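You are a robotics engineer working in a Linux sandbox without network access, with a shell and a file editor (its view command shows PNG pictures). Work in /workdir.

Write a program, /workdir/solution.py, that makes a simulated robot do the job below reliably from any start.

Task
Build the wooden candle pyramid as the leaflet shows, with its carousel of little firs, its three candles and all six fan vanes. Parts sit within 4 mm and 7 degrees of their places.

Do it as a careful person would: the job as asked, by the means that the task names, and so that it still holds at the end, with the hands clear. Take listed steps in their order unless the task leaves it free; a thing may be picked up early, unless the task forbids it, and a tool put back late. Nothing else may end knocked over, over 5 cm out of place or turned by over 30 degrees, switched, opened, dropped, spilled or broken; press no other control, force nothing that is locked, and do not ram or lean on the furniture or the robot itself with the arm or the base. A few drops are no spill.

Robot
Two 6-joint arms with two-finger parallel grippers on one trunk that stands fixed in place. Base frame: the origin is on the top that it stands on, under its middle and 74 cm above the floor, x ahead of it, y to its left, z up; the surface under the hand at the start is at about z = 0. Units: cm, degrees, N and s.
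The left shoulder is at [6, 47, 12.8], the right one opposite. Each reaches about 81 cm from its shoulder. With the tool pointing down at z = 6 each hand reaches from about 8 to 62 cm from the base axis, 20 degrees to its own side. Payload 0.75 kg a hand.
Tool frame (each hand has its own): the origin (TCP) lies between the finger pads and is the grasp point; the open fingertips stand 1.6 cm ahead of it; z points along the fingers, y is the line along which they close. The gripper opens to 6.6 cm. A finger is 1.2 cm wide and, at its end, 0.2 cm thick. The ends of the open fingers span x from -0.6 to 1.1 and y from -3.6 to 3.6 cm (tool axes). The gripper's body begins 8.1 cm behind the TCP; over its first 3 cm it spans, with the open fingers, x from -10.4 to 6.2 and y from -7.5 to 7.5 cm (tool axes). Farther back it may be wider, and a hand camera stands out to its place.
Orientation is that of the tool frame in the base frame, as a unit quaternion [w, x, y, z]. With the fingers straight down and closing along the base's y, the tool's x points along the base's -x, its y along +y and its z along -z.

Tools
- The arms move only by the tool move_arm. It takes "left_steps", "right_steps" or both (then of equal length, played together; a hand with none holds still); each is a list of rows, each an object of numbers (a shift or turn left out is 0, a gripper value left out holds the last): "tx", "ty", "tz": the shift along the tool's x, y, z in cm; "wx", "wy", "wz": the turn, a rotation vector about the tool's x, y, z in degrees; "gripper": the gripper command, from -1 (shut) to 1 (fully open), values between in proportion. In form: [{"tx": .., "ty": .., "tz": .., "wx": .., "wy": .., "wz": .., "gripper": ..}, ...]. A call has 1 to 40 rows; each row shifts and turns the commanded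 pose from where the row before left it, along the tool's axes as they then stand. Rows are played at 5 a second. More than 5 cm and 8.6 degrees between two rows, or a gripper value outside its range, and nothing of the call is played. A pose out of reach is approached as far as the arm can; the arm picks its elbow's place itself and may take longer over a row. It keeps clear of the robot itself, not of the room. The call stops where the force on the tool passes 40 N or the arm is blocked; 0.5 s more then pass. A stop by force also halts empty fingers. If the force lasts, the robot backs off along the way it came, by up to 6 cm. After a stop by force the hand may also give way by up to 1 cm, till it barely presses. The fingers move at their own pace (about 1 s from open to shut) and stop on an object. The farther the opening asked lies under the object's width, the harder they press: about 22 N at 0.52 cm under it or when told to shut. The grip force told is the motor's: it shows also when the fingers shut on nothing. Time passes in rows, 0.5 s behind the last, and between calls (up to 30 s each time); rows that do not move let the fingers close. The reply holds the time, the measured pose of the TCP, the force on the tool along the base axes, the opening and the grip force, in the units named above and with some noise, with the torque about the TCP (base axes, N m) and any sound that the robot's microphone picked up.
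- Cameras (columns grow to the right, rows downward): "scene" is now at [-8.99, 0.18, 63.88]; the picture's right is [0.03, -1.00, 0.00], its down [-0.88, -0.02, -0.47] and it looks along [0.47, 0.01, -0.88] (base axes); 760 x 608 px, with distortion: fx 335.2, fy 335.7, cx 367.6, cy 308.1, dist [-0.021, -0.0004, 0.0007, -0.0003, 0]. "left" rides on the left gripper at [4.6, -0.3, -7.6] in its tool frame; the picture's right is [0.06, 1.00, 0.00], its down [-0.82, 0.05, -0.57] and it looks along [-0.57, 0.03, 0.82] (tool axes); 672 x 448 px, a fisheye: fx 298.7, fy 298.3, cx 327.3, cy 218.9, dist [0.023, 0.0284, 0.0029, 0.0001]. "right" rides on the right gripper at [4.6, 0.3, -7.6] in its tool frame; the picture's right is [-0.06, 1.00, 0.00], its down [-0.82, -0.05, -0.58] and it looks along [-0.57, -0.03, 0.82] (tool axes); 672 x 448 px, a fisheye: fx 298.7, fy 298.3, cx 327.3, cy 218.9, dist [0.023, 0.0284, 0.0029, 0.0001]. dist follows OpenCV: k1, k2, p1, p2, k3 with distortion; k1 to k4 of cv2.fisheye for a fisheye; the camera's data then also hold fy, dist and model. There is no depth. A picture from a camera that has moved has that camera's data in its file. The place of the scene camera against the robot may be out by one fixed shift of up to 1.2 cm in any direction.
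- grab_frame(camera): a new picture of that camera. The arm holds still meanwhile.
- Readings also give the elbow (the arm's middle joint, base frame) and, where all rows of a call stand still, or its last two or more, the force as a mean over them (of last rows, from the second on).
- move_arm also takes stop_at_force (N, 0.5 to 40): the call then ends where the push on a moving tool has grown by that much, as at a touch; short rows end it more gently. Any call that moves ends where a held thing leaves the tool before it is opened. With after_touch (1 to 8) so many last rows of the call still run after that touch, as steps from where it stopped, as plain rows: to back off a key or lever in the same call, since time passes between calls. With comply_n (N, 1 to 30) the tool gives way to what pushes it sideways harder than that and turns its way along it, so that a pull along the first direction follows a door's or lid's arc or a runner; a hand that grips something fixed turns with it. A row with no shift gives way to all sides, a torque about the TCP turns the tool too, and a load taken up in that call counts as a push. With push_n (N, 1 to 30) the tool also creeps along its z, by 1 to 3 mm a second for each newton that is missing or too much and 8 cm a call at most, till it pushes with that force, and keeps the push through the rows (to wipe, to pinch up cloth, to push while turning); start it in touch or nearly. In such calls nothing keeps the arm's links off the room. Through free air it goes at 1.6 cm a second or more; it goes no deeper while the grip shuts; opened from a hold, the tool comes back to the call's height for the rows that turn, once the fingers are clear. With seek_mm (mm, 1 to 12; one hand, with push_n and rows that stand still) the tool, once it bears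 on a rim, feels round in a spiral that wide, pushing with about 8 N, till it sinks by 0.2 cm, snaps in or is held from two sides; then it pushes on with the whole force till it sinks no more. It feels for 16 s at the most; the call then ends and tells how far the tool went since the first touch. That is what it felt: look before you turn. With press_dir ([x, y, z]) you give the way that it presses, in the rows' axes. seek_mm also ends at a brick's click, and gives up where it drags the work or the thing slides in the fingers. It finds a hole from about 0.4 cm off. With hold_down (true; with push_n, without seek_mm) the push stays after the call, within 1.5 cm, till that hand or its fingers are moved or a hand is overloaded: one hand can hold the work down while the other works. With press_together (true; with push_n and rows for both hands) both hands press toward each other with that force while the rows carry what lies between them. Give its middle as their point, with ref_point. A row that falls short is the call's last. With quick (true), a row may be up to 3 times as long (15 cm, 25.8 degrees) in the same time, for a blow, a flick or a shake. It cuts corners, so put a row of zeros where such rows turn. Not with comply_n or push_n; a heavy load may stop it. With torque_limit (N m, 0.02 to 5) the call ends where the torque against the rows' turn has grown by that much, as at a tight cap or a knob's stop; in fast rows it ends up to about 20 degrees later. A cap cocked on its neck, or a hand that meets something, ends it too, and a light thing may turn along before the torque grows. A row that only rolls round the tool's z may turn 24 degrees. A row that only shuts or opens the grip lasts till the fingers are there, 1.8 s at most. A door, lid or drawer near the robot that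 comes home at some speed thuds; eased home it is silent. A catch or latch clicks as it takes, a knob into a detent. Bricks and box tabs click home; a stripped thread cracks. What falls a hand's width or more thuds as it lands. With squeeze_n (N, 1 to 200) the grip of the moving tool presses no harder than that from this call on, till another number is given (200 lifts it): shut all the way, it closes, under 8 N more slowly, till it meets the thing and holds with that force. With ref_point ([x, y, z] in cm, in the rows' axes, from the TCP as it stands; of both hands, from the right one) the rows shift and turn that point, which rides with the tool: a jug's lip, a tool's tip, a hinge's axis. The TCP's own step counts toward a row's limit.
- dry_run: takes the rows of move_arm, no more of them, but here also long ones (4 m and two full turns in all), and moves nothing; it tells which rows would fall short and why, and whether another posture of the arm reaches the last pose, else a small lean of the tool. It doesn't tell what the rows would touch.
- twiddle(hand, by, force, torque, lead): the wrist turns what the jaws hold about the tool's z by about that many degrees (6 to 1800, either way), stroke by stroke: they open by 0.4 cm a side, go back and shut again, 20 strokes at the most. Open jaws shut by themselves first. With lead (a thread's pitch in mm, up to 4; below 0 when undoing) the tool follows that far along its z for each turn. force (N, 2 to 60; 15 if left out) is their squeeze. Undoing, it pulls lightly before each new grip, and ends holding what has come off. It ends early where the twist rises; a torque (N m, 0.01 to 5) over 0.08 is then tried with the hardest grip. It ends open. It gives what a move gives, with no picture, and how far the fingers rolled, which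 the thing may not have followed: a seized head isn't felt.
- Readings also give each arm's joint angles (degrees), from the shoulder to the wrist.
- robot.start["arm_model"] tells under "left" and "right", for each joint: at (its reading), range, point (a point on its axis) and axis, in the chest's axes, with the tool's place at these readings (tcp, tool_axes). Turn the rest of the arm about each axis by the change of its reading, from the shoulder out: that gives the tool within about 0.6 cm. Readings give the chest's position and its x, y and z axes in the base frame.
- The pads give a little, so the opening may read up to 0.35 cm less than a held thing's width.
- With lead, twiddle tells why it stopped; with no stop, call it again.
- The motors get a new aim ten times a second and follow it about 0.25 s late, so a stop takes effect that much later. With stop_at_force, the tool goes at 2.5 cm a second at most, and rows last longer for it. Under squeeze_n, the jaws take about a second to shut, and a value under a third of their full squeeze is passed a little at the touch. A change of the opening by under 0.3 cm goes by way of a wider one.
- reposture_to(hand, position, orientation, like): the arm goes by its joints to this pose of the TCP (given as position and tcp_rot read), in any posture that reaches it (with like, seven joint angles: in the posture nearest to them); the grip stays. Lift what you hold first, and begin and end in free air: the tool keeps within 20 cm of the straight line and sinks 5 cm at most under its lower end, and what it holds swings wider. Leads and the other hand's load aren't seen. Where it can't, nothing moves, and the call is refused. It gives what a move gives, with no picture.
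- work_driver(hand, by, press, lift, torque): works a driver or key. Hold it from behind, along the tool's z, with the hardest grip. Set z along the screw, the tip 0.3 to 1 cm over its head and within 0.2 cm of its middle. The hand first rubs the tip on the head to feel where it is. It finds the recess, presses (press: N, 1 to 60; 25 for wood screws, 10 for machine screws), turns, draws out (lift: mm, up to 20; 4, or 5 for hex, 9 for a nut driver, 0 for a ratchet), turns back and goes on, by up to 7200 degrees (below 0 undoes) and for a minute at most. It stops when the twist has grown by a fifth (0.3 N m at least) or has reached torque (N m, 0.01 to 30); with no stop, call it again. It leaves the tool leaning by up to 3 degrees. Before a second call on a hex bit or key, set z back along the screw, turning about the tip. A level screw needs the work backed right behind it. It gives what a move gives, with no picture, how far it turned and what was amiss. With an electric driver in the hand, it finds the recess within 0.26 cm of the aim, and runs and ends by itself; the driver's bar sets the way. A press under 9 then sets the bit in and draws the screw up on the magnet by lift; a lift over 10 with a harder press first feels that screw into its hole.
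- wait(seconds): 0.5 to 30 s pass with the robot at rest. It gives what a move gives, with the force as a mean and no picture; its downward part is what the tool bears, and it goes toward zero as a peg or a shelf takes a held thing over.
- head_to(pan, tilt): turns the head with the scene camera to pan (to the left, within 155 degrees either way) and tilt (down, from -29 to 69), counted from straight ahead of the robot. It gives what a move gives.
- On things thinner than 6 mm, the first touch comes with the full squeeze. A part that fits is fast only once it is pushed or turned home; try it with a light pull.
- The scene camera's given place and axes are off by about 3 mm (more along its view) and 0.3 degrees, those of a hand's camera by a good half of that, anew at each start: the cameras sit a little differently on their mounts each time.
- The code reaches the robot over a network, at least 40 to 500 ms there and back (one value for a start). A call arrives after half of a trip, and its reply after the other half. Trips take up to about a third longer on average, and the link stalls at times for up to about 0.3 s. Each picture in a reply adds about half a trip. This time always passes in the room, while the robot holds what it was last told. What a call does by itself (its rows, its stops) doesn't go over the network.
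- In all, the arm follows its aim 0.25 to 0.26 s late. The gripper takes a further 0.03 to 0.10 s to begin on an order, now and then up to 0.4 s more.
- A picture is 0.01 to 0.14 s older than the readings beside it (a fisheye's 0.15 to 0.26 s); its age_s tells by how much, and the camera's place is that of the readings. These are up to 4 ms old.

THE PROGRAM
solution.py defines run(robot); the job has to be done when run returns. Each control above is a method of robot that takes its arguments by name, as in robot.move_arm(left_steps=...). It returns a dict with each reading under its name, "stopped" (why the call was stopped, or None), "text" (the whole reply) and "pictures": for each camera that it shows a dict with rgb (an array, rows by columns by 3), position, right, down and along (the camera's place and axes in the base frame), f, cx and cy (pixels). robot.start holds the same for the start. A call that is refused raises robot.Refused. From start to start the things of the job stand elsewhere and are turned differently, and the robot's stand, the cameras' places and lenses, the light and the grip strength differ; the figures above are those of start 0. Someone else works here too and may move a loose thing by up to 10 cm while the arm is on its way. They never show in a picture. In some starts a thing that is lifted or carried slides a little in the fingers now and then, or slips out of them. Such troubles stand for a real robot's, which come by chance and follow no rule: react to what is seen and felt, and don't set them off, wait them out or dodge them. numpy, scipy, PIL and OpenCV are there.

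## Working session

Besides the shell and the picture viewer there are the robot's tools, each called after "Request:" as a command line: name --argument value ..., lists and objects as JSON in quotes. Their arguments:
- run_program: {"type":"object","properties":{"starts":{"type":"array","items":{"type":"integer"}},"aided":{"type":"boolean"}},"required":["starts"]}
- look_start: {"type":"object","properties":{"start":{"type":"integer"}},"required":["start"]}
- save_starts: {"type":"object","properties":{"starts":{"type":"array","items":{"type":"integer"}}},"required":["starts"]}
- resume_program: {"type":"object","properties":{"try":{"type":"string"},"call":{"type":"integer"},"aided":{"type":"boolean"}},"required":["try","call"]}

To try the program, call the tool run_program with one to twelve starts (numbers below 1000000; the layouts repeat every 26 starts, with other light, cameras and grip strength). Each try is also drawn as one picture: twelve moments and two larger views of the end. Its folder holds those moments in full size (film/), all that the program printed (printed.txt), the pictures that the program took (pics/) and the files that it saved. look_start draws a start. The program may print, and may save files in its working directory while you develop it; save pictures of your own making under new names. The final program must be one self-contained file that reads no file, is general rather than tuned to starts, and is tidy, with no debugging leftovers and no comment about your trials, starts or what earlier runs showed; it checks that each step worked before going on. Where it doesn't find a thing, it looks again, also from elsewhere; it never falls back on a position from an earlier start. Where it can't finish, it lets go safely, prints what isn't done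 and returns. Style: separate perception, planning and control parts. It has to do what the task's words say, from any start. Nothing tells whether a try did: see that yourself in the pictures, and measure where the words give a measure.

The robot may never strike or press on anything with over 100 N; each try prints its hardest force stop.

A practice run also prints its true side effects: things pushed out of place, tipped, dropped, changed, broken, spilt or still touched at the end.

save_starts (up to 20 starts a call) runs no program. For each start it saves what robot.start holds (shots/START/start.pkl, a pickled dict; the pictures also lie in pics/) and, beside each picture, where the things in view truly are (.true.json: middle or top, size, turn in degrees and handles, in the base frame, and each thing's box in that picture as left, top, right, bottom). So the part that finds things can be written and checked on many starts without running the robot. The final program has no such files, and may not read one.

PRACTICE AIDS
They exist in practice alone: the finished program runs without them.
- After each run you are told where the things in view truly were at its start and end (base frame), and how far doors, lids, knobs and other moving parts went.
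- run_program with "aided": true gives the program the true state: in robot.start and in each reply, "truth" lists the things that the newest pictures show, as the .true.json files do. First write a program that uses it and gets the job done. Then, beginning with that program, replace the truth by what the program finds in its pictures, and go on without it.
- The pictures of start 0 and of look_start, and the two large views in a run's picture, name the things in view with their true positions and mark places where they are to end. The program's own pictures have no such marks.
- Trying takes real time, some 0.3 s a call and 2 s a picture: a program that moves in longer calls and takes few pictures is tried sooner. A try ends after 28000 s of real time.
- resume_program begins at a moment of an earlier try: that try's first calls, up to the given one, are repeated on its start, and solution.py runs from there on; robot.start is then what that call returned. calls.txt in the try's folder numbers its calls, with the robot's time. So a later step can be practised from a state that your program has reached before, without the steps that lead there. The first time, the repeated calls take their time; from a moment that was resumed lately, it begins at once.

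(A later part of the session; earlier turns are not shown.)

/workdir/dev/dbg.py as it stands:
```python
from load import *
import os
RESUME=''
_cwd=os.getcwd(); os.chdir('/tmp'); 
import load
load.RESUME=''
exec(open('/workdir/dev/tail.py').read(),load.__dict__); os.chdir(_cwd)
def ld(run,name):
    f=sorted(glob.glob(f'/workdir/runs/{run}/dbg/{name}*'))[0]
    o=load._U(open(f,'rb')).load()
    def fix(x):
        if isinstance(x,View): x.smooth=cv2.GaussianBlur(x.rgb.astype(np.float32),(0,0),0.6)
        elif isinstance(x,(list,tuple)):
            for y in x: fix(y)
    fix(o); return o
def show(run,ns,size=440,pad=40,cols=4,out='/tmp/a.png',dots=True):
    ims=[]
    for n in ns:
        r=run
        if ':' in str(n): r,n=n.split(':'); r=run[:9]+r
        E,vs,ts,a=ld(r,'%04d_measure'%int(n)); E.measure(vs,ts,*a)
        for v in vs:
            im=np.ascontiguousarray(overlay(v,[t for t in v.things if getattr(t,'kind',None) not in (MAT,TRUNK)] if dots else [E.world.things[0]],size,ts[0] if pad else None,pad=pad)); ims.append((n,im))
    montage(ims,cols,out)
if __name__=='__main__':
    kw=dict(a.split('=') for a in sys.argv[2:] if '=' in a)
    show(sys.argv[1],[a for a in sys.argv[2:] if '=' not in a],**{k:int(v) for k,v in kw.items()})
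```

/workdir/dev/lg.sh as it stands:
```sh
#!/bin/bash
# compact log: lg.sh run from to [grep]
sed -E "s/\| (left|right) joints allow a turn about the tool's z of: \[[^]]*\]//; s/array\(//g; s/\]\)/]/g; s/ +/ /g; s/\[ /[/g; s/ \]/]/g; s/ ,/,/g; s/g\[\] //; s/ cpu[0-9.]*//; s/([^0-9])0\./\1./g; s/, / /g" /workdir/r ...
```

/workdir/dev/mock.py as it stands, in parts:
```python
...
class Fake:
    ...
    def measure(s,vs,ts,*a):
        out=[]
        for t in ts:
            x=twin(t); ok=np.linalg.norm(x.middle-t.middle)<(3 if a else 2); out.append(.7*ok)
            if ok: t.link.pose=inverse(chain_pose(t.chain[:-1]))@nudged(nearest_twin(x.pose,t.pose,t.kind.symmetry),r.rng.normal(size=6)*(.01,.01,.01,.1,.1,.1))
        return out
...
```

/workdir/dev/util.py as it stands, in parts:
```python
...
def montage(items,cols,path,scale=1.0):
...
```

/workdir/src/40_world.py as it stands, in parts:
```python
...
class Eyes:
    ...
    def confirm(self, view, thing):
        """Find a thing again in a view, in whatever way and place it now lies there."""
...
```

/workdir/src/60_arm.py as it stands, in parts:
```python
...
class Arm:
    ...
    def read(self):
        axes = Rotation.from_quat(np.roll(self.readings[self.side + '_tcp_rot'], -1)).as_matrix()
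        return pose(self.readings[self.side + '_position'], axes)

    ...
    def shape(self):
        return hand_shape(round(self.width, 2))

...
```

```bash
cd /workdir; for n in 1 2 5 6 10; do echo "--- $n"; dev/lg.sh 009_start$n 0 999 'VARIANT|DEPTH|SETB|FITTED|tilt rubbed|  seek|no seek' | sed -E 's/TRUE \[[^]]*\]//; s/est\[.*//; s/\{[^}]*\}//' | cut -c1-190; done
```

```text
--- 1
[52 114s] FITTED spindle [-.01 . .05 .18 -.33 -.]  tilt0 yaw-163.0 z[.4 17.9] 
[68 143s] VARIANT hub 0 w 5.8100000000000005 from [.01 .02 .6 -.02 -.22 -.] to [.07 .07 -1.86 -.03 -.7 .54]
[73 145s] DEPTH hub [.08 .08 -.29 1.46 -2.71 -.]
[77 150s] FITTED hub [.01 .01 .01 -.37 .38 -.]  tilt2 yaw31.0 z[15.9 20.9] 
[93 182s] VARIANT vane 0 w .48 from [.01 -.04 .34 . -.05 -.04] to [-.07 .07 -1.34 .61 .02 .06]
[98 184s] DEPTH vane [.02 -.06 .03 .59 -2.27 -.02]
[102 189s] FITTED vane [.02 -.03 -.04 .94 -2.86 .07]  tilt7 yaw-148.0 z[15.8 20.2] 
[120 233s] tilt rubbed corner [.29 -.26 -.47]
[121 235s] VARIANT vane 1 w .48 from [.01 -.07 .41 .08 -.34 .04] to [.19 -.17 -.75 -.46 -.07 .1]
[127 242s] VARIANT vane 0 w .48 from [-.04 .03 .66 -.14 .06 .1] to [-.07 -.08 -1.56 -.21 -.01 -.25]
[136 250s] DEPTH vane [-.07 -.22 .33 -4.15 1.72 .43]
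[140 255s] FITTED vane [.04 -.02 -.06 -1.65 -.38 -.18]  tilt7 yaw91.0 z[15.7 20.2] 
[159 293s] VARIANT vane 0 w .48 from [. .06 .31 -.1 .18 -.19] to [-.06 .09 -1.42 .4 -.47 .13]
[164 296s] DEPTH vane [.01 -.07 .04 -.03 -2.85 .03]
[168 300s] FITTED vane [-.03 -.06 .02 -.24 2.76 -.16]  tilt6 yaw-149.0 z[15.9 20.2] 
[215 380s] VARIANT vane 2 w .48 from [. .01 .46 .1 -.29 .19] to [.14 . -.02 1.52 1.58 -.6]
[221 388s] SETBACK does not go in | l n5 F[4.7 -7.5 3.0] w.36 gf32.4 
[231 405s] no seek needed
[231 405s] VARIANT vane 2 w .48 from [-.02 .02 .36 .03 -.4 .29] to [-.12 -.13 -.56 -.1 .17 .13]
[250 430s] VARIANT vane 0 w .48 from [-.03 -.01 .28 -.34 -.06 .18] to [. -.02 -1.42 .32 .24 -.03]
[252 430s] DEPTH vane [.02 -.11 -.1 1.42 -1.57 -6.29]
[256 435s] FITTED vane [.08 -.03 -.07 2.43 -.65 1.54]  tilt7 yaw-132.0 z[15.7 20.2] 
[278 475s] SETBACK the fingers missed the vane | l n5 F[-.7 -1.0 -2.3] w2.02 gf.0 
[331 584s] VARIANT vane 0 w .48 from [-.07 . .45 .12 -.12 .06] to [.15 -.04 -.12 -1.02 .39 -.02]
[344 602s] tilt rubbed corner [.57 .14 -.42]
[345 604s] VARIANT vane 1 w .48 from [-.06 -.01 .52 -.06 .03 .05] to [.09 .1 -1.03 .4 .2 -.02]
[350 607s] DEPTH vane [-.06 .09 -.03 -1.94 -.17 3.98]
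[354 611s] FITTED vane [-.03 -.05 . -1.19 2.67 -1.21]  tilt6 yaw107.0 z[15.9 20.2] 
[394 674s] tilt rubbed corner [.17 .07 -.51]
[395 676s] VARIANT vane 1 w .48 from [-.01 -.07 .45 -.21 .07 -.06] to [.14 -.02 -.83 -.22 .17 .11]
[400 679s] DEPTH vane [-.07 .11 -.05 -1.65 -3.51 -2.26]
[404 684s] SETBACK the vane did not stay in its place | l n5 F[-.2 1.0 -3.4] w1.26 gf.1 
--- 2
[49 103s] FITTED spindle [.02 -. .06 -.72 .01 -.]  tilt2 yaw-163.0 z[.4 17.9] 
[64 128s] VARIANT hub 0 w 5.7700000000000005 from [.04 .05 .31 -.13 .1 .08] to [-.06 .16 -1.82 .16 .07 .67]
[69 130s] DEPTH hub [.06 .05 -.26 .87 -.63 .]
[73 133s] FITTED hub [.01 -.03 .01 -.22 .02 -.]  tilt0 yaw-89.0 z[16.0 20.8] 
[89 166s] VARIANT vane 0 w .48 from [.04 -.03 .35 -.07 .41 -.03] to [.2 -.08 -1.39 .15 -.97 -.06]
[94 168s] DEPTH vane [.05 -.09 .05 -1.67 -2.89 -.19]
[98 172s] FITTED vane [-.02 -.06 .02 -.48 2.4 -.38]  tilt32 yaw-141.0 z[-2.5 3.9] 
[133 237s] tilt rubbed corner [.29 .1 -.55]
[134 239s] VARIANT vane 1 w .48 from [-.05 .02 .49 -.23 -. -.11] to [.14 .02 -.95 .28 -.09 .09]
[139 241s] DEPTH vane [.04 -.14 .06 -2.03 -1.81 .4]
[143 244s] FITTED vane [-.01 -.04 -.02 -.4 2.86 -.4]  tilt32 yaw-141.0 z[-2.5 3.9] 
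[163 282s] VARIANT vane 0 w .48 from [-.02 . .44 -.1 -.18 .18] to [-.06 .07 -1.42 -.08 .55 -.06]
[168 284s] DEPTH vane [-.08 -.14 .03 -1.82 -1.34 .36]
[172 288s] FITTED vane [-.02 -.1 .02 -1.57 2.36 .38]  tilt32 yaw-141.0 z[-2.5 3.9] 
[175 297s] SETBACK the vane is not where it was | l n17 g[.05] F[.5 -.5 2.0] w3.44 gf.0 
[242 433s] VARIANT vane 2 w .48 from [-.02 -.01 .4 -.1 .13 .06] to [-.04 .09 -.39 3.17 .45 .74]
[256 452s] SETBACK the hub is not seen where it should be | l n4 F[1.1 -2.4 .2] w.36 gf32.7 
[274 491s] SETBACK the fingers missed the vane | l n5 F[.1 -1.0 -3.4] w1.99 gf.0 
[345 644s] VARIANT vane 2 w .48 from [.04 .04 .44 -.01 -.02 .15] to [-.36 .04 -1.59 .34 2.1 .69]
[352 652s] SETBACK the hub is not seen where it should be | l n5 F[7.3 -8.6 3.9] w.36 gf32.3 
--- 5
[59 118s] FITTED spindle [-.02 -. .09 .72 -.96 -.]  tilt2 yaw-166.0 z[.4 17.9] 
[77 144s] VARIANT hub 0 w 5.8 from [.06 .02 .4 .19 .24 -.06] to [-.03 .14 -1.84 -.11 -.17 .43]
[82 146s] DEPTH hub [-.03 .06 -.27 .7 -1.47 -.]
[86 149s] FITTED hub [-.03 .01 . -.04 -.41 -.]  tilt2 yaw-90.0 z[15.9 20.9] 
[143 261s] VARIANT vane 0 w .48 from [.03 -.03 .37 .19 .04 .35] to [-.04 -.05 -1.34 -.27 .23 .04]
[148 263s] DEPTH vane [-.01 -.11 .02 -1.84 -1.28 -.49]
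[152 267s] SETBACK the vane did not stay in its place | l n4 F[-7.4 6.2 -3.9] w1.24 gf.0 
[225 342s] SETBACK does not go in | l n7 F[-3.1 3.8 .9] w.36 gf33.1 | left hand out of reach approached as far as the arm can: row 1 (row 1: joint 6 at its end (1 is at the shoulder); short 
[298 449s] SETBACK does not go in | l n6 F[1.2 -1.6 -2.8] w1.08 gf33.0 | left hand out of reach approached as far as the arm can: row 1 (row 1: joint 4 at its end (1 is at the shoulder); sho
[313 481s] VARIANT vane 0 w 1.2000000000000002 from [-.03 .03 .59 -. .13 -.15] to [.08 -.02 .37 .38 1.34 -.4]
[321 494s] tilt rubbed corner [.29 -.09 .09]
[322 496s] VARIANT vane 1 w 1.2000000000000002 from [.08 .09 .53 .49 .17 -.01] to [.14 -.39 .68 -.25 1.82 .2]
[361 558s] SETBACK the hub is not seen where it should be | l n8 F[10.0 -4.5 -2.2] w1.08 gf32.8 | left hand out of reach approached as far as the arm can: row 8 (row 8: joint 6 at its end (1
--- 6
[51 119s] FITTED spindle [-.02 .03 .09 .12 -.12 -.]  tilt0 yaw-134.0 z[.4 17.9] 
[70 158s] VARIANT hub 0 w 5.75 from [.02 -.02 .45 .03 .06 .19] to [.14 .15 -1.86 -.15 -.38 .93]
[75 161s] DEPTH hub [.18 .01 -.27 -.44 -2.92 .]
[79 166s] FITTED hub [-. -.02 . -.07 .01 -.]  tilt0 yaw-31.0 z[16.0 20.8] 
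[127 261s] VARIANT vane 0 w .46 from [-.01 .04 .37 .03 -.07 -.17] to [.02 .15 -1.36 1.04 -.32 .11]
[132 264s] DEPTH vane [.01 -.03 .01 1.56 -1.86 -.63]
[136 269s] FITTED vane [.08 .01 -.03 .32 -2.64 .27]  tilt32 yaw-98.0 z[-2.5 3.9] 
[157 318s] tilt rubbed corner [.27 .12 -.38]
[158 320s] VARIANT vane 1 w .48 from [.04 -.05 .52 .04 .16 .19] to [-.02 .12 -1.04 .3 .21 -.19]
[163 324s] DEPTH vane [-.33 .5 -.42 -6.29 -6.2 -5.54]
[167 329s] FITTED vane [-.03 -.02 .02 -1. 2.69 -.17]  tilt2 yaw30.0 z[16.8 20.2] 
[241 442s] SETBACK does not go in | l n7 F[1.3 -4.6 2.7] w.34 gf32.9 | left hand out of reach approached as far as the arm can: row 1 (row 1: joint 6 at its end (1 is at the shoulder); short
[268 514s] tilt rubbed corner [.29 .14 .01]
[269 516s] VARIANT vane 1 w .46 from [.01 -.04 .5 .01 .13 .09] to [.28 -.19 -.14 .3 -1.41 -.21]
[311 577s] SETBACK does not go in | l n8 F[1.3 -7.3 1.9] w.34 gf33.0 
--- 10
[50 108s] FITTED spindle [.01 -.02 .08 .03 -.06 -.]  tilt0 yaw-142.0 z[.4 17.9] 
[68 138s] VARIANT hub 0 w 5.82 from [-.06 .01 .54 .06 .13 -.21] to [-.03 .3 -1.84 .39 -.35 -.08]
[73 140s] DEPTH hub [.11 .18 -.26 1.8 -1.3 -.]
[77 144s] FITTED hub [-.01 .01 . -.18 .14 -.]  tilt1 yaw-90.0 z[16.0 20.9] 
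[101 190s] VARIANT vane 0 w .49 from [.01 -. .4 .09 .02 .08] to [.06 -.12 -1.39 -.52 -.04 -.02]
[106 193s] DEPTH vane [-.14 -.14 -.05 -4.37 -3.01 -.54]
[110 197s] FITTED vane [-.04 -.02 .01 -.99 2.59 .04]  tilt3 yaw90.0 z[.7 4.4] 
[126 232s] tilt rubbed corner [.24 -.24 -.38]
[127 234s] VARIANT vane 1 w .49 from [.03 .05 .65 .2 -.28 .25] to [.11 .04 -1.01 -.29 -.1 .11]
[132 236s] DEPTH vane [.02 -.02 .04 .58 -2.58 -.24]
[136 241s] FITTED vane [-.04 -.03 .04 .86 2.42 .29]  tilt3 yaw90.0 z[.7 4.4] 
[165 293s] VARIANT vane 0 w .49 from [-.06 .02 .59 .02 .21 -.15] to [.08 -.01 -1.31 -.64 -.55 .09]
[170 296s] DEPTH vane [.03 -.11 .06 -3.59 -1.66 .95]
[174 300s] FITTED vane [.01 .03 .08 -1.07 -4.15 -2.48]  tilt7 yaw-31.0 z[15.6 20.1] 
[181 317s] SETBACK the fingers missed the vane | l n4 F[.0 -.2 -3.5] w2.04 gf.0 
[207 384s] VARIANT vane 2 w .49 from [-.02 -.02 .53 . .03 .19] to [.16 .22 -.47 2.52 -.31 .02]
[238 430s] SETBACK does not go in | l n8 F[3.1 -7.5 .9] w.37 gf30.4 
[257 475s] SETBACK the fingers missed the vane | l n5 F[.6 .9 -3.7] w2.00 gf.2 
[281 520s] VARIANT vane 0 w .49 from [-.08 -.01 .52 -.23 .08 -.21] to [-.09 -.01 -.06 .37 1.32 .16]
[288 545s] VARIANT vane 2 w .49 from [-.07 -.02 .46 -.08 -.05 -.09] to [.06 -.16 -.03 .85 2.31 -.38]
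[308 570s] VARIANT vane 0 w .49 from [-.02 .02 .46 -.09 .08 -.17] to [-.24 -.11 -1.44 .14 .7 .33]
[313 573s] DEPTH vane [-.04 .31 .05 -3.31 -1.09 7.81]
[317 578s] FITTED vane [-.01 .03 -.05 -1.72 1.93 -.05]  tilt6 yaw-93.0 z[15.9 20.2] 
[371 684s] no seek needed
[371 684s] VARIANT vane 2 w .49 from [-.06 .03 .37 .01 -.16 .04] to [-.04 .02 -.64 .15 -.08 .04]
[427 734s] SETBACK does not go in | l n9 F[3.0 -7.4 .9] w.37 gf29.4 | left hand out of reach approached as far as the arm can: row 1 (row 1: joint 6 at its end (1 is at the shoulder); short 
```

```bash
cd /workdir; for n in 2 5 7; do echo "--- $n"; dev/lg.sh 009_start$n 0 999 'measure|discover' | grep -oE "^\[[0-9]+ [0-9]+s\]|(hub|base|spindle|disc)@[^']*'" | tr '\n' ' ' | sed -E 's/ \[([0-9]+ [0-9]+s)\]/\n\1/g' | grep @ | sed -E "s/tilt/t/; s/yaw/y/; s/'//g" | awk '{printf "%s; ", $0}' | cut -c1-3300; echo; done
```

```text
--- 2
[4 8s] base@[37.02 5.78 .] t.0 y60 spindle@[34.19 -13.71 .6] tilt.4 yaw84 hub@[43.25 -12.27 .] tilt.1 yaw51 disc@[22.6 -22.73 .] tilt.3 yaw93; 28 75s spindle@[33.56 -13.25 .64] t1.4 y85 .80; 28 75s spindle@[33.56 -13.24 .64] t1.3 y85 .80; 34 82s spindle@[33.41 -13.21 3.59] t1.4 y85 .76; 38 92s spindle@[36.49 6.15 4.17] t1.7 y20 .53 base@[36.25 5.99 .01] tilt.0 yaw60 .62; 45 100s spindle@[36.39 6.19 .22] t1.1 y20 .55 base@[36.22 6. .01] tilt.0 yaw60 .58; 49 103s spindle@[36.23 6. .47] t.7 y20 .57; 51 107s hub@[42.39 -11.95 .04] t.4 y52 .79; 51 107s hub@[42.39 -11.93 .04] t.3 y52 .78; 57 114s hub@[42.2 -12.05 1.34] t.6 y52 .74; 61 124s hub@[36.34 6.01 18.89] t1.7 y30 .74 spindle@[36.23 6.04 .4] tilt1.2 yaw19 .64; 66 128s hub@[36.21 6.47 16.04] t1.2 y30 .74 spindle@[36.21 6.08 .4] tilt1.2 yaw19 .64; 69 130s hub@[36.26 6.52 16.04] t.3 y30 .75 spindle@[36.24 6.1 .4] tilt1.3 yaw19 .59; 73 133s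 hub@[36.18 5.91 16.07] t.4 y30 .74; 86 161s hub@[36.32 6.02 16.01] t.1 y30 .78; 91 166s hub@[36.3 5.89 16.03] t2.0 y30 .76; 94 168s hub@[36.38 5.88 16.02] t2.3 y30 .76; 123 223s hub@[36.11 5.77 15.96] t.8 y23 .47; 127 227s hub@[35.97 5.81 15.97] t3.3 y22 .73; 130 229s hub@[35.97 5.81 16.] t3.3 y21 .70; 136 239s hub@[36.05 5.76 16.01] t3.6 y22 .72; 139 241s hub@[36.11 5.66 16.01] t4.1 y21 .72; 155 272s hub@[36.22 5.51 16.03] t3.7 y22 .73; 158 274s hub@[36.22 5.53 16.] t3.9 y22 .67; 165 282s hub@[36.08 5.52 16.01] t2.5 y21 .69; 168 284s hub@[36.22 5.46 15.99] t1.2 y21 .69; 195 337s disc@[21.96 -22.4 -.] t.1 y93 .72; 195 337s disc@[21.93 -22.39 -.] t.2 y93 .72; 238 410s hub@[36.14 5.77 15.94] t3.9 y21 .67; 244 433s hub@[36.09 5.79 16.] t1.5 y121 .31; 250 444s hub@[36.12 6.05 16.04] t1.7 y83 .20; 256 452s hub@[36.5 5.14 16.] t3.4 y19 .13; 340 619s hub@[37.89 3.91 16.02] t5.8 y25 .70; 347 644s hub@[38.33 3.69 16.03] t.7 y-55 .26; 352 652s hub@[38.24 3.92 16.03] t3.7 y-3 .13; 

--- 5
[4 8s] base@[41.38 6.11 .] t.0 y88 spindle@[32.07 -12.04 .6] tilt1.1 yaw81 hub@[47.86 -9.97 -.] tilt.1 yaw28 disc@[26.26 -23.18 -.] tilt.1 yaw89; 28 78s spindle@[31.88 -12.37 .57] t1.9 y81 .85; 28 78s spindle@[31.89 -12.4 .64] t1.8 y81 .89; 34 85s spindle@[31.71 -12.6 3.57] t2.3 y80 .76; 38 94s spindle@[41.09 5.84 4.71] t1.3 y18 .56 base@[40.99 5.65 -.01] tilt.1 yaw88 .66; 41 96s spindle@[40.85 5.65 3.62] t.2 y18 .53 base@[41. 5.67 -.01] tilt.1 yaw88 .66; 46 102s spindle@[41.04 5.79 3.26] t1.1 y19 .50 base@[41. 5.67 -.01] tilt.1 yaw88 .65; 55 114s spindle@[41.26 6.11 .42] t4.3 y18 .67 base@[40.98 5.68 -.01] tilt.1 yaw88 .63; 59 118s spindle@[40.98 5.66 .47] t1.1 y19 .65; 61 122s hub@[47.51 -10.36 .01] t.2 y28 .86; 61 122s hub@[47.5 -10.35 .] t.2 y28 .86; 67 129s hub@[47.5 -10.27 1.29] t.1 y28 .80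; 71 137s hub@[40.98 5.48 19.36] t1.2 y30 .81 spindle@[40.93 5.58 .38] tilt1.1 yaw18 .56; 74 139s hub@[40.71 5.37 18.13] t1.0 y30 .80 spindle@[40.97 5.64 .38] tilt1.0 yaw18 .53; 79 144s hub@[40.69 5.56 16.01] t1.1 y30 .81 spindle@[40.99 5.67 .38] tilt.9 yaw18 .42; 82 146s hub@[40.78 5.66 16.01] t2.2 y30 .81 spindle@[41. 5.69 .38] tilt.7 yaw18 .44; 86 149s hub@[40.61 5.48 16.01] t1.6 y30 .83; 138 251s hub@[40.75 5.37 16.] t1.9 y30 .79; 145 261s hub@[40.81 5.31 16.] t1.0 y31 .78; 148 263s hub@[40.87 5.23 16.] t1.8 y31 .77; 167 299s hub@[40.73 5.69 16.02] t3.5 y150 .78; 171 303s hub@[40.66 5.71 16.01] t4.4 y165 .77; 174 306s hub@[40.65 5.66 16.01] t4.8 y-179 .75; 177 308s hub@[40.7 5.61 16.] t5.0 y-161 .75; 182 312s hub@[40.66 5.62 16.] t4.7 y-160 .72; 187 315s hub@[40.68 5.64 16.] t4.8 y-160 .73; 192 318s hub@[40.68 5.65 16.] t4.9 y-160 .75; 197 322s hub@[40.67 5.58 16.] t4.9 y-160 .75; 203 326s hub@[40.76 5.36 15.99] t4.7 y-159 .73; 209 330s hub@[40.74 5.37 16.] t4.3 y-158 .74; 215 334s hub@[40.86 5.25 15.99] t3.7 y-158 .73; 221 338s hub@[41.14 5.12 15.98] t2.7 y-159 .73; 253 414s hub@[41.13 5.27 15.88] t1.0 y-167 .20; 256 416s hub@[41.03 4.88 15.84] t2.9 y-147 .23; 259 419s hub@[41.05 4.87 16.02] t2.3 y-167 .27; 262 422s hub@[41.42 4.59 16.01] t2.8 y-170 .31; 265 424s hub@[41.79 4.56 16.07] t2.7 y174 .39; 268 427s hub@[42.16 4.62 16.01] t3.3 y162 .48; 271 430s hub@[42.78 4.47 16.12] t4.3 y148 .53; 274 432s hub@[43.12 4.44 15.85] t2.0 y136 .42; 280 436s hub@[43.4 4.13 16.] t2.7 y133 .55; 285 440s hub@[43.43 4.24 16.01] t3.1 y133 .56; 290 443s hub@[43.26 4.14 16.] t3.0 y134 .57; 295 446s hub@[43.14 4.19 16.02] t3.1 y133 .61; 304 466s hub@[43.05 4.27 16.03] t3.6 y121 .70; 308 470s hub@[43.26 4.49 16.] t5.3 y122 .73; 315 481s hub@[43.58 4.45 16.01] t7.5 y121 .72; 324 496s hub@[43.88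 4.32 15.93] t7.9 y110 .54; 329 501s hub@[43.75 4.5 15.95] t6.8 y101 .53; 334 504s hub@[43.68 4.38 16.] t4.0 y129 .20; 339 511s hub@[43.86 3.99 15.84] t4.0 y120 .53; 343 515s hub@[43.99 3.84 15.95] t6.0 y110 .51; 348 520s hub@[43.38 3.94 15.94] t4.2 y103 .61; 353 523s hub@[43.08 3.98 16.03] t6.1 y109 .58; 361 558s hub@[43.09 4.01 16.08] t2.5 y86 .17; 

--- 7
[4 8s] base@[28.53 10.24 .] t.0 y60 spindle@[28.39 -5.2 .61] tilt1.4 yaw86 hub@[44.16 .39 -.] tilt.1 yaw1 disc@[17.01 -15.8 .] tilt.2 yaw66; 28 80s spindle@[29.02 -4.77 .65] t1.3 y86 .72; 28 80s spindle@[29.03 -4.76 .65] t1.3 y86 .72; 33 86s spindle@[29.07 -5.01 3.95] t.6 y87 .76; 37 95s spindle@[29.26 10.7 4.53] t1.1 y50 .56 base@[29.04 10.61 .] tilt.1 yaw60 .69; 44 104s spindle@[29.05 10.6 .42] t1.8 y50 .62 base@[29.06 10.61 .] tilt.1 yaw60 .61; 48 108s spindle@[29.06 10.64 .43] t1.0 y50 .63; 50 117s disc@[17.48 -15.16 .] t.3 y66 .53; 50 117s disc@[17.53 -15.23 .] t.3 y66 .53; 55 124s disc@[17.42 -15.37 1.45] t.4 y66 .51; 59 138s disc@[28.93 10.6 18.1] t1.9 y-60 .47 spindle@[29.2 10.9 .4] tilt.7 yaw48 .60; 64 146s disc@[29.29 11.02 3.42] t.8 y-61 .58 spindle@[29.24 10.9 .41] tilt1.8 yaw50 .84; 68 150s disc@[29.32 11.05 3.43] t.2 y-61 .68; 79 184s disc@[29.28 10.96 3.41] t.2 y-60 .66; 82 186s disc@[29.28 10.95 3.41] t.2 y-60 .64; 88 193s disc@[29.25 10.87 3.52] t2.5 y-59 .53; 104 232s disc@[29.18 10.83 3.4] t.2 y-65 .62; 110 238s disc@[29.25 10.84 3.47] t3.3 y71 .53; 116 246s disc@[28.84 10.63 3.49] t1.9 y169 .12; 
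```

View /workdir/runs/009_start1/film.png

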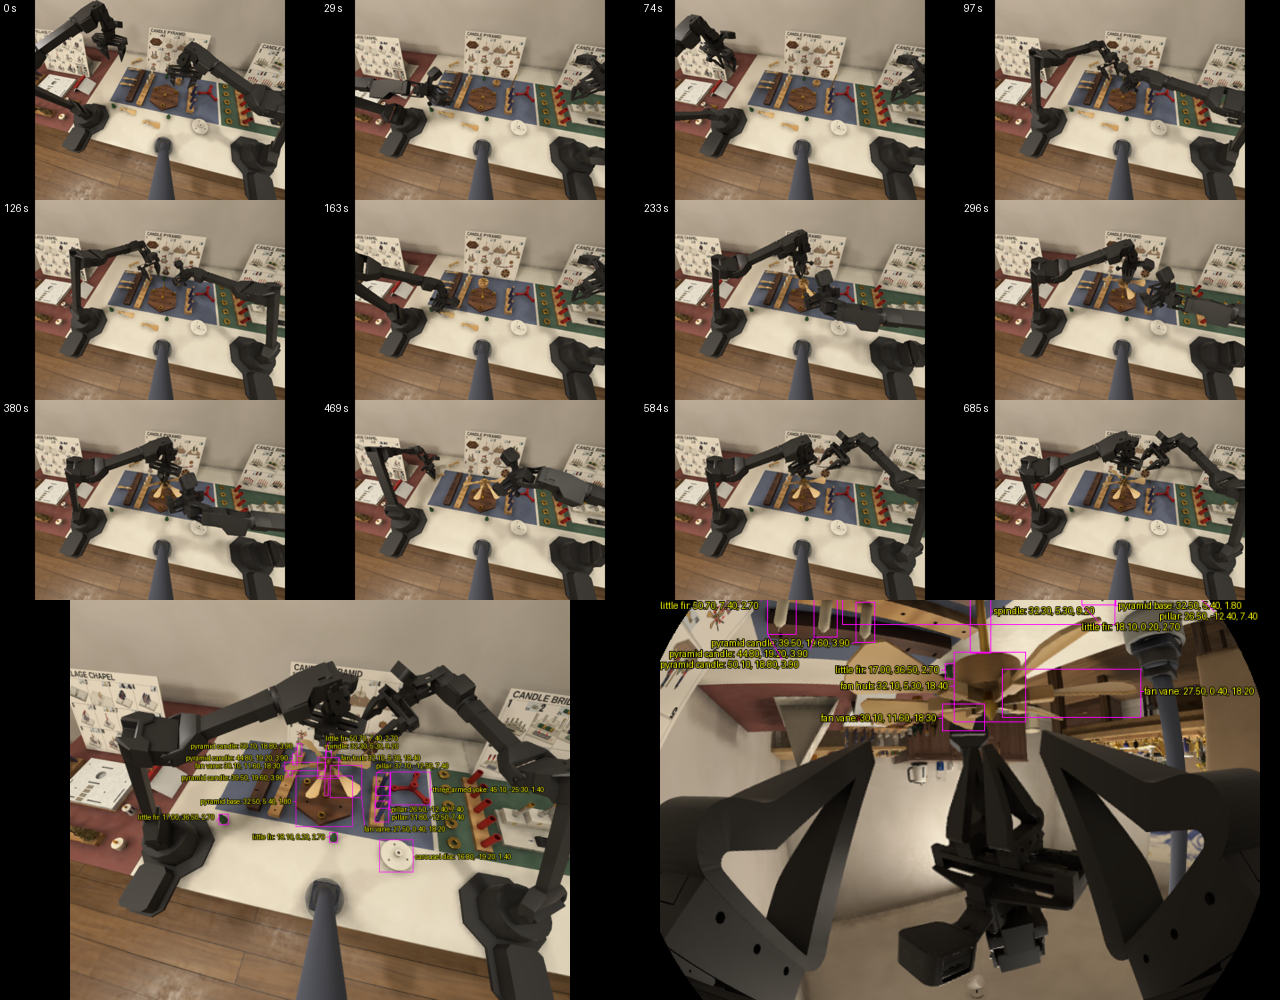

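```bash
cd /workdir; dev/lg.sh 009_start5 138 152 | sed -E 's/TRUE.*//' | cut -c1-210; cd dev; OMP_NUM_THREADS=1 python3 dbg.py 009_start5 145 148 152 1:404 size=400 pad=90 cols=4
```

```text
[138 251s] measure ['vane@[40.39 6.99 19.4] tilt3.0 yaw91 .72' 'hub@[40.75 5.37 16.] tilt1.9 yaw30 .79'] trims [[.08 -.02 -.05 -.07 -.29 -.13] [.02 .08 .02 .26 .04 -.32]] 
[138 251s] hold w.36 moved in hand [. -.05 .04 -2.32 -.66 1.09]
[138 251s] rel 2 [-.06 .27 .95 -.85 -.81 .81]
[139 253s] mv l n4 F[7.3 -8.1 3.4] w.36 gf33.2 at [40.78 7.82 21.87]
[139 253s] miss [-.1 .09 .24] dq [-.02 .05 -.58 . .78 -.09]
[140 255s] mv l n4 F[8.3 -9.4 2.6] w.36 gf33.1 at [40.72 7.94 22.03]
[140 255s] miss [-.04 -.03 .08] dq [-.11 -.01 -.16 .14 .1 .27]
[140 255s] settled [-.04 -.03 .08]
[140 255s] rel 2 [.03 -.03 .37 .19 .04 .35]
[141 256s] mv l n5 F[6.3 -5.3 6.7] w.36 gf33.1 at [40.74 8.08 21.65]
[141 256s] miss [-.02 -.14 -.89] dq [-.12 .87 .17 -.02 -.02 -.1]
[142 260s] mv l n14 F[6.2 -6.8 2.3] w.36 gf32.7 at [40.72 7.93 20.69]
[142 260s] miss [-.01 .01 .06] dq [.05 -.22 .27 -.13 -.26 .15]
[142 260s] stirred [-.02 -.15 -.96]
[142 260s] rel 1 [.01 -. .38 .07 -.24 .08]
[143 261s] mv l n2 F[6.1 -6.5 4.8] w.36 gf32.9 at [40.76 7.91 20.32]
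[143 261s] miss [-.03 .04 -.46] dq [.03 .03 .81 -.04 -.48 .11]
[143 261s] pushed [-.04 -.05 .01 -.27 .23 .04] l n2 F[6.1 -6.5 4.8] w.36 gf32.9
[143 261s] pushed [-.04 -.05 .01 -.27 .23 .04] l n2 F[6.1 -6.5 4.8] w.36 gf32.9
[143 261s] VARIANT vane 0 w .48 from [.03 -.03 .37 .19 .04 .35] to [-.04 -.05 -1.34 -.27 .23 .04]
[145 261s] measure ['vane@[40.87 7.05 17.1] tilt2.4 yaw90 .78' 'hub@[40.81 5.31 16.] tilt1.0 yaw31 .78'] trims [[.07 -.05 -.04 -.1 -.25 .01] [.03 .08 -.03 .13 -.08 -.41]] 
[145 261s] hold w.36 moved in hand [-.01 -.07 -. -.6 .11 .02]
[145 261s] rel 1 [-.02 -.1 .03 -1.2 -.92 -.39]
[146 263s] mv l n3 F[5.7 -5.9 7.0] w.36 gf33.0 at [40.84 7.92 20.26]
[146 263s] miss [-.04 -.01 -1.05] dq [-.16 .8 .56 .34 -.12 -.15]
[148 263s] measure ['vane@[40.95 7. 17.05] tilt3.1 yaw90 .78' 'hub@[40.87 5.23 16.] tilt1.8 yaw31 .77'] trims [[.07 -.03 -.02 -.02 -.3 .01] [.03 .07 -.01 .13 -.09 -.35]] 
[148 263s] hold w.36 moved in hand [. -.01 -.01 -.17 -.07 -.11]
[148 263s] rel 1 [-.01 -.11 .02 -1.84 -1.28 -.49]
[148 263s] DEPTH vane [-.01 -.11 .02 -1.84 -1.28 -.49]
[149 265s] mv l n3 g[-.61] F[2.3 -2.4 .4] w1.24 gf.0 at [40.82 7.97 20.24]
[150 267s] mv l n4 F[-7.4 6.2 -3.9] w1.24 gf.0 at [40.61 8.73 24.33]
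[150 267s] miss [.2 -.03 -.16] dq [.01 .25 -.14 .32 -.24 -.09]
[152 267s] measure ['vane@[39.24 4.63 17.15] tilt1.9 yaw-150 .15'] trims [[-.31 .02 .01 -.15 .63 .29] [.06 -.32 -.01 -.32 -.07 .46]] 
[152 267s] FORGET vane@[39.24 4.63 17.15] tilt1.9 yaw-150
[152 267s] SETBACK the vane did not stay in its place | l n4 F[-7.4 6.2 -3.9] w1.24 gf.0 
[152 267s] ===== vane 1 1
```

View /tmp/a.png

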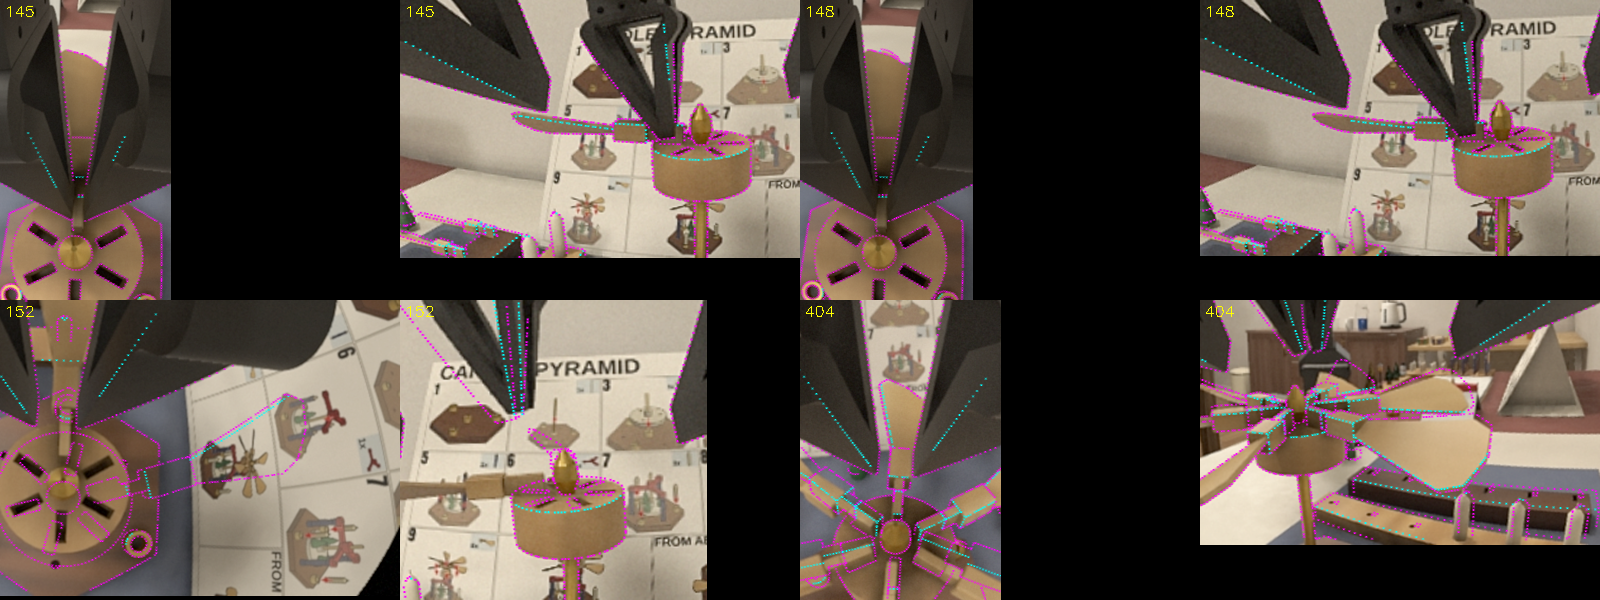

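```bash
cd /workdir; dev/lg.sh 009_start3 26 32 | sed -E 's/TRUE.*//' | cut -c1-250;  dev/lg.sh 009_start0 70 93 'plan|deliv|hold|measure|SETB' | sed -E 's/TRUE.*//' | cut -c1-210|tail -12; cat >> dev/dbg.py <<'E'
E
python3 - <<'E'
s=open('/workdir/dev/dbg.py').read()
s=s.replace("""        E,vs,ts,a=ld(r,'%04d_measure'%int(n)); E.measure(vs,ts,*a)
""","""        if glob.glob(f'/workdir/runs/{r}/dbg/%04d_confirm*'%int(n)):
            E,v,t=ld(r,'%04d_confirm'%int(n)); print(n,E.confirm(v,t)); vs,ts=[v],[t]
        else: E,vs,ts,a=ld(r,'%04d_measure'%int(n)); print(n,np.round(E.measure(vs,ts,*a),2))
""").replace("    montage(ims,cols,out)","""    rows=[[]]
    for n,im in ims:
        im=im.copy(); cv2.putText(im,str(n),(4,16),0,.5,(255,255,0),1)
        if sum(i.shape[1] for i in rows[-1])+im.shape[1]>cols*size: rows.append([])
        rows[-1].append(im)
    W=max(sum(i.shape[1] for i in r) for r in rows); pad_=lambda i,h,w:np.pad(i,((0,h-i.shape[0]),(0,w-i.shape[1]),(0,0)))
    rows=[np.hstack([pad_(i,max(j.shape[0] for j in r),i.shape[1]) for i in r]) for r in rows]
    cv2.imwrite(out,np.vstack([pad_(r,r.shape[0],W) for r in rows])[...,::-1])""")
open('/workdir/dev/dbg.py','w').write(s)
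E
for x in 1:278 2:274 10:181 10:257; do dev/lg.sh 009_start${x%:*} $((${x#*:}-8)) ${x#*:} 'confirm|plan|g\[-1| miss' | cut -c1-150 | tail -8|grep -B9 'g\[-1'; done
```

```text
[26 70s] mv r n17 F[2.8 2.0 2.4] w6.60 gf.0 at [25.12 -36.13 28.04]
[26 70s] miss [-.12 .13 -.04] dq [1.6 .17 -.05 -1.28 .28 1.73]
[26 70s] ===== spindle 1 0
[26 70s] plan spindle@[37.07 -12.18 .62] tilt.7 yaw90 right w.80 cost .61 to [35.97 5.72 .41] q [[36. 34. 80. 33. 67. -98.] [59. 46. 60. 4. 44. -8.]]
[27 75s] mv r n17 g[.15] F[-5.5 -4.0 -.1] w3.80 gf.1 at [38.33 -14.1 11.99]
[27 75s] miss [-.14 .1 .26] dq [.17 -.64 .52 .2 -.56 -.29]
[28 75s] measure ['spindle@[36.85 -12.33 .63] tilt2.6 yaw89 .18'] trims [[-.04 -.08 -.11 .72 -.01 -.41]] 
[28 75s] confirm False spindle@[36.85 -12.33 .61] tilt2.3 yaw89 moved .27
[28 75s] FORGET spindle@[36.85 -12.33 .61] tilt2.3 yaw89
[28 75s] SETBACK the spindle is not where it was | r n17 g[.15] F[-5.5 -4.0 -.1] w3.80 gf.1 
[28 75s] ===== spindle 1 1
[29 77s] mv l n4 F[2.4 .1 3.0] w6.60 gf.0 at [24.92 43.06 28.11]
[29 77s] miss [.08 -.06 -.11] dq [-.03 .24 .05 -.1 -.12 -.15]
[30 81s] mv r n17 F[2.3 2.1 4.1] w3.80 gf.1 at [24.65 -36.19 27.96]
[30 81s] miss [.35 .19 .04] dq [-.12 1.06 -.86 .12 .3 -.17]
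[32 82s] measure ['fir@[36.75 44.56 .] tilt.1 yaw0 .73'] trims [[-. . . -.02 -. -.01]] 
[32 82s] measure ['fir@[36.81 44.58 .] tilt.1 yaw0 .73'] trims [[. . -. -. . -.]] 
[32 82s] confirm True fir@[36.81 44.58 .] tilt.1 yaw0 moved .64
[32 82s] measure ['vane@[4.57 17.78 .2] tilt32.3 yaw92 .71'] trims [[-. . -. -.01 -.01 .]] 
[32 82s] measure ['vane@[4.6 17.77 .2] tilt32.4 yaw92 .71'] trims [[-. -. -. . -.01 .]] 
[32 82s] confirm True vane@[4.6 17.77 .2] tilt32.4 yaw92 moved .87
[32 82s] measure ['vane@[26.72 49.14 .2] tilt32.0 yaw-165 .67'] trims [[-. -. -. .01 -.01 .]] 
[32 82s] measure ['vane@[26.71 49.13 .19] tilt31.7 yaw-165 .68'] trims [[-. -. -. .01 -.01 .01]] 
[32 82s] confirm True vane@[26.71 49.13 .19] tilt31.7 yaw-165 moved .68
[32 82s] measure ['disc@[32.3 -23.37 .] tilt.2 yaw-1 .76'] trims [[-. . -. -.02 -.01 .01]] 
[32 82s] measure ['disc@[32.35 -23.38 .] tilt.3 yaw-1 .77'] trims [[-. -. -. . -. .]] 
[32 82s] confirm True disc@[32.35 -23.38 .] tilt.3 yaw-1 moved 1.08
[32 82s] discover ['spindle@[54.67 -17.79 .4] tilt90.0 yaw161']
[32 82s] plan None
[32 82s] SETBACK no spindle can be taken | r n17 F[2.3 2.1 4.1] w3.80 gf.1 
[32 82s] ===== spindle 1 2
[74 155s] hold w1.77 moved in hand [. -. -. -.01 -.09 -.22]
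[81 166s] measure ['disc@[34.44 6.02 3.43] tilt.3 yaw-72 .60' 'spindle@[34.35 5.92 .43] tilt.7 yaw29 .86'] trims [[.11 .05 .04 .13 .13 -.18] [.04 .04 .1 .06 .01 -.13]] 
[81 166s] hold w1.77 moved in hand [-. -.03 .01 -.1 -.15 -.41]
[85 170s] measure ['disc@[34.41 5.94 3.45] tilt.2 yaw-72 .66'] trims [[.07 -.01 -.01 .13 -.01 -.16] [.06 .03 -.01 .02 .17 -.11]] 
[85 170s] plan fir@[18.98 21.63 -.] tilt.1 yaw-0 right w2.45 cost 1.73 to [31.27 6.59 3.91] q [[82. 63. 47. -18. 27. 25.] [77. 49. 65. -51. 52. 86.]]
[87 181s] measure ['fir@[19.23 21.27 .] tilt.5 yaw0 .72'] trims [[-.01 .02 .04 -.01 -.13 .]] 
[87 181s] measure ['fir@[19.23 21.22 .] tilt.8 yaw0 .72'] trims [[.01 . .01 -. -.07 -.]] 
[87 181s] plan fir@[19.23 21.22 .] tilt.8 yaw0 right w2.45 cost 1.29 to [31.27 6.59 3.91] q [[81. 62. 48. -17. 28. 24.] [77. 49. 65. -51. 52. 86.]]
[93 194s] measure ['fir@[19.21 21.16 1.46] tilt.4 yaw0 .64'] trims [[. . -. -. . .]] 
[93 194s] hold w2.36 moved in hand [-.01 .03 .17 1.6 .18 .]
[93 194s] delivery None
[93 194s] SETBACK the fir cannot be set down as it is held | r n3 F[-1.3 -.2 -3.6] w2.36 gf22.0 
[271 464s] plan vane@[41.67 45.74 -.29] tilt31.1 yaw-29 left w.45 cost .91 to [33.1 6.52 17.13] q [[9. 41. 83. -19. 83. 43.] [-57. 36. 48. 3. 95. -106
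[272 466s] miss [.03 -.22 .27] dq [-.21 -.4 .07 -.23 .06 .03]
[273 468s] miss [.02 .05 .05] dq [-.12 -.05 -.13 .36 .06 -.28]
[274 469s] miss [-.02 .01 -.15] dq [-.01 .41 -.26 .07 .29 -.05]
[275 470s] miss [-.07 -.03 -.16] dq [.01 .02 .34 -.11 -.39 -.08]
[276 471s] mv l n1 g[-1.0] F[-4.0 .6 1.3] w.90 gf32.3 at [43.51 46.68 2.6]
[268 483s] miss [-.02 .01 .12] dq [-.02 -.39 .15 .02 -.13 .34]
[269 483s] confirm True vane@[34.86 30.5 1.2] tilt3.6 yaw90 moved .15
[269 483s] plan vane@[34.86 30.5 1.2] tilt3.6 yaw90 left w.45 cost 2.15 to [36.48 4.74 17.29] q [[-3. 18. 123. -59. 52. -49.] [-60. 21. 78. 19. 51. 14
[270 486s] miss [.01 -.06 .16] dq [-.13 -.23 -.14 .17 .17 -.12]
[271 487s] miss [-.1 -.04 -.07] dq [-.07 .05 .15 -.07 -.03 .03]
[272 488s] mv l n1 g[-1.0] F[1.4 2.3 3.1] w.90 gf33.5 at [34.79 31.99 4.01]
[175 308s] miss [.01 .32 -.02] dq [-.2 .06 -.08 1.41 .42 -.96]
[176 308s] confirm True vane@[40.94 30.73 1.24] tilt3.7 yaw90 moved .23
[176 308s] plan vane@[40.94 30.73 1.24] tilt3.7 yaw90 left w.45 cost 1.39 to [29.87 7.72 17.14] q [[-22. 23. 100. -3. 54. -110.] [-57. 33. 53. -2. 97.
[177 311s] miss [-.12 .08 -.03] dq [-. -.09 .18 .11 .12 -.25]
[178 313s] miss [.07 -.1 .03] dq [-.1 .14 -.29 .01 .15 -.22]
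[179 314s] mv l n1 g[-1.0] F[.8 1.4 1.9] w.93 gf29.6 at [40.7 31.78 4.36]
[251 465s] confirm True vane@[15.66 26.61 .14] tilt32.0 yaw-166 moved .12
[251 465s] plan vane@[15.66 26.61 .14] tilt32.0 yaw-166 left w.45 cost 1.24 to [31.33 6.24 17.15] q [[-75. 24. 110. 9. 77. 84.] [-58. 40. 41. 2. 102. 
[252 468s] miss [.09 .07 -.01] dq [.1 -.16 .2 .17 -.2 -.04]
[253 469s] miss [-.21 .06 -.01] dq [-.22 -.26 .33 -.28 -.22 .11]
[254 470s] miss [.06 -.06 .16] dq [-.04 -.25 -.11 .17 .17 .24]
[255 472s] mv l n1 g[-1.0] F[.5 -1.8 -.9] w.93 gf30.0 at [14.79 24.77 2.65]
```

```bash
cd /workdir/dev; OMP_NUM_THREADS=1 python3 dbg.py 009_start3 28 2:175 7:104 7:110 2:244 6:163 2:123 size=440 pad=70 cols=4
```

```text
28 False
175 False
104 [0.73 0.62]
110 [0.67 0.53]
244 [0.25 0.44]
163 [0.38 0.74]
123 [0.51 0.37]
```

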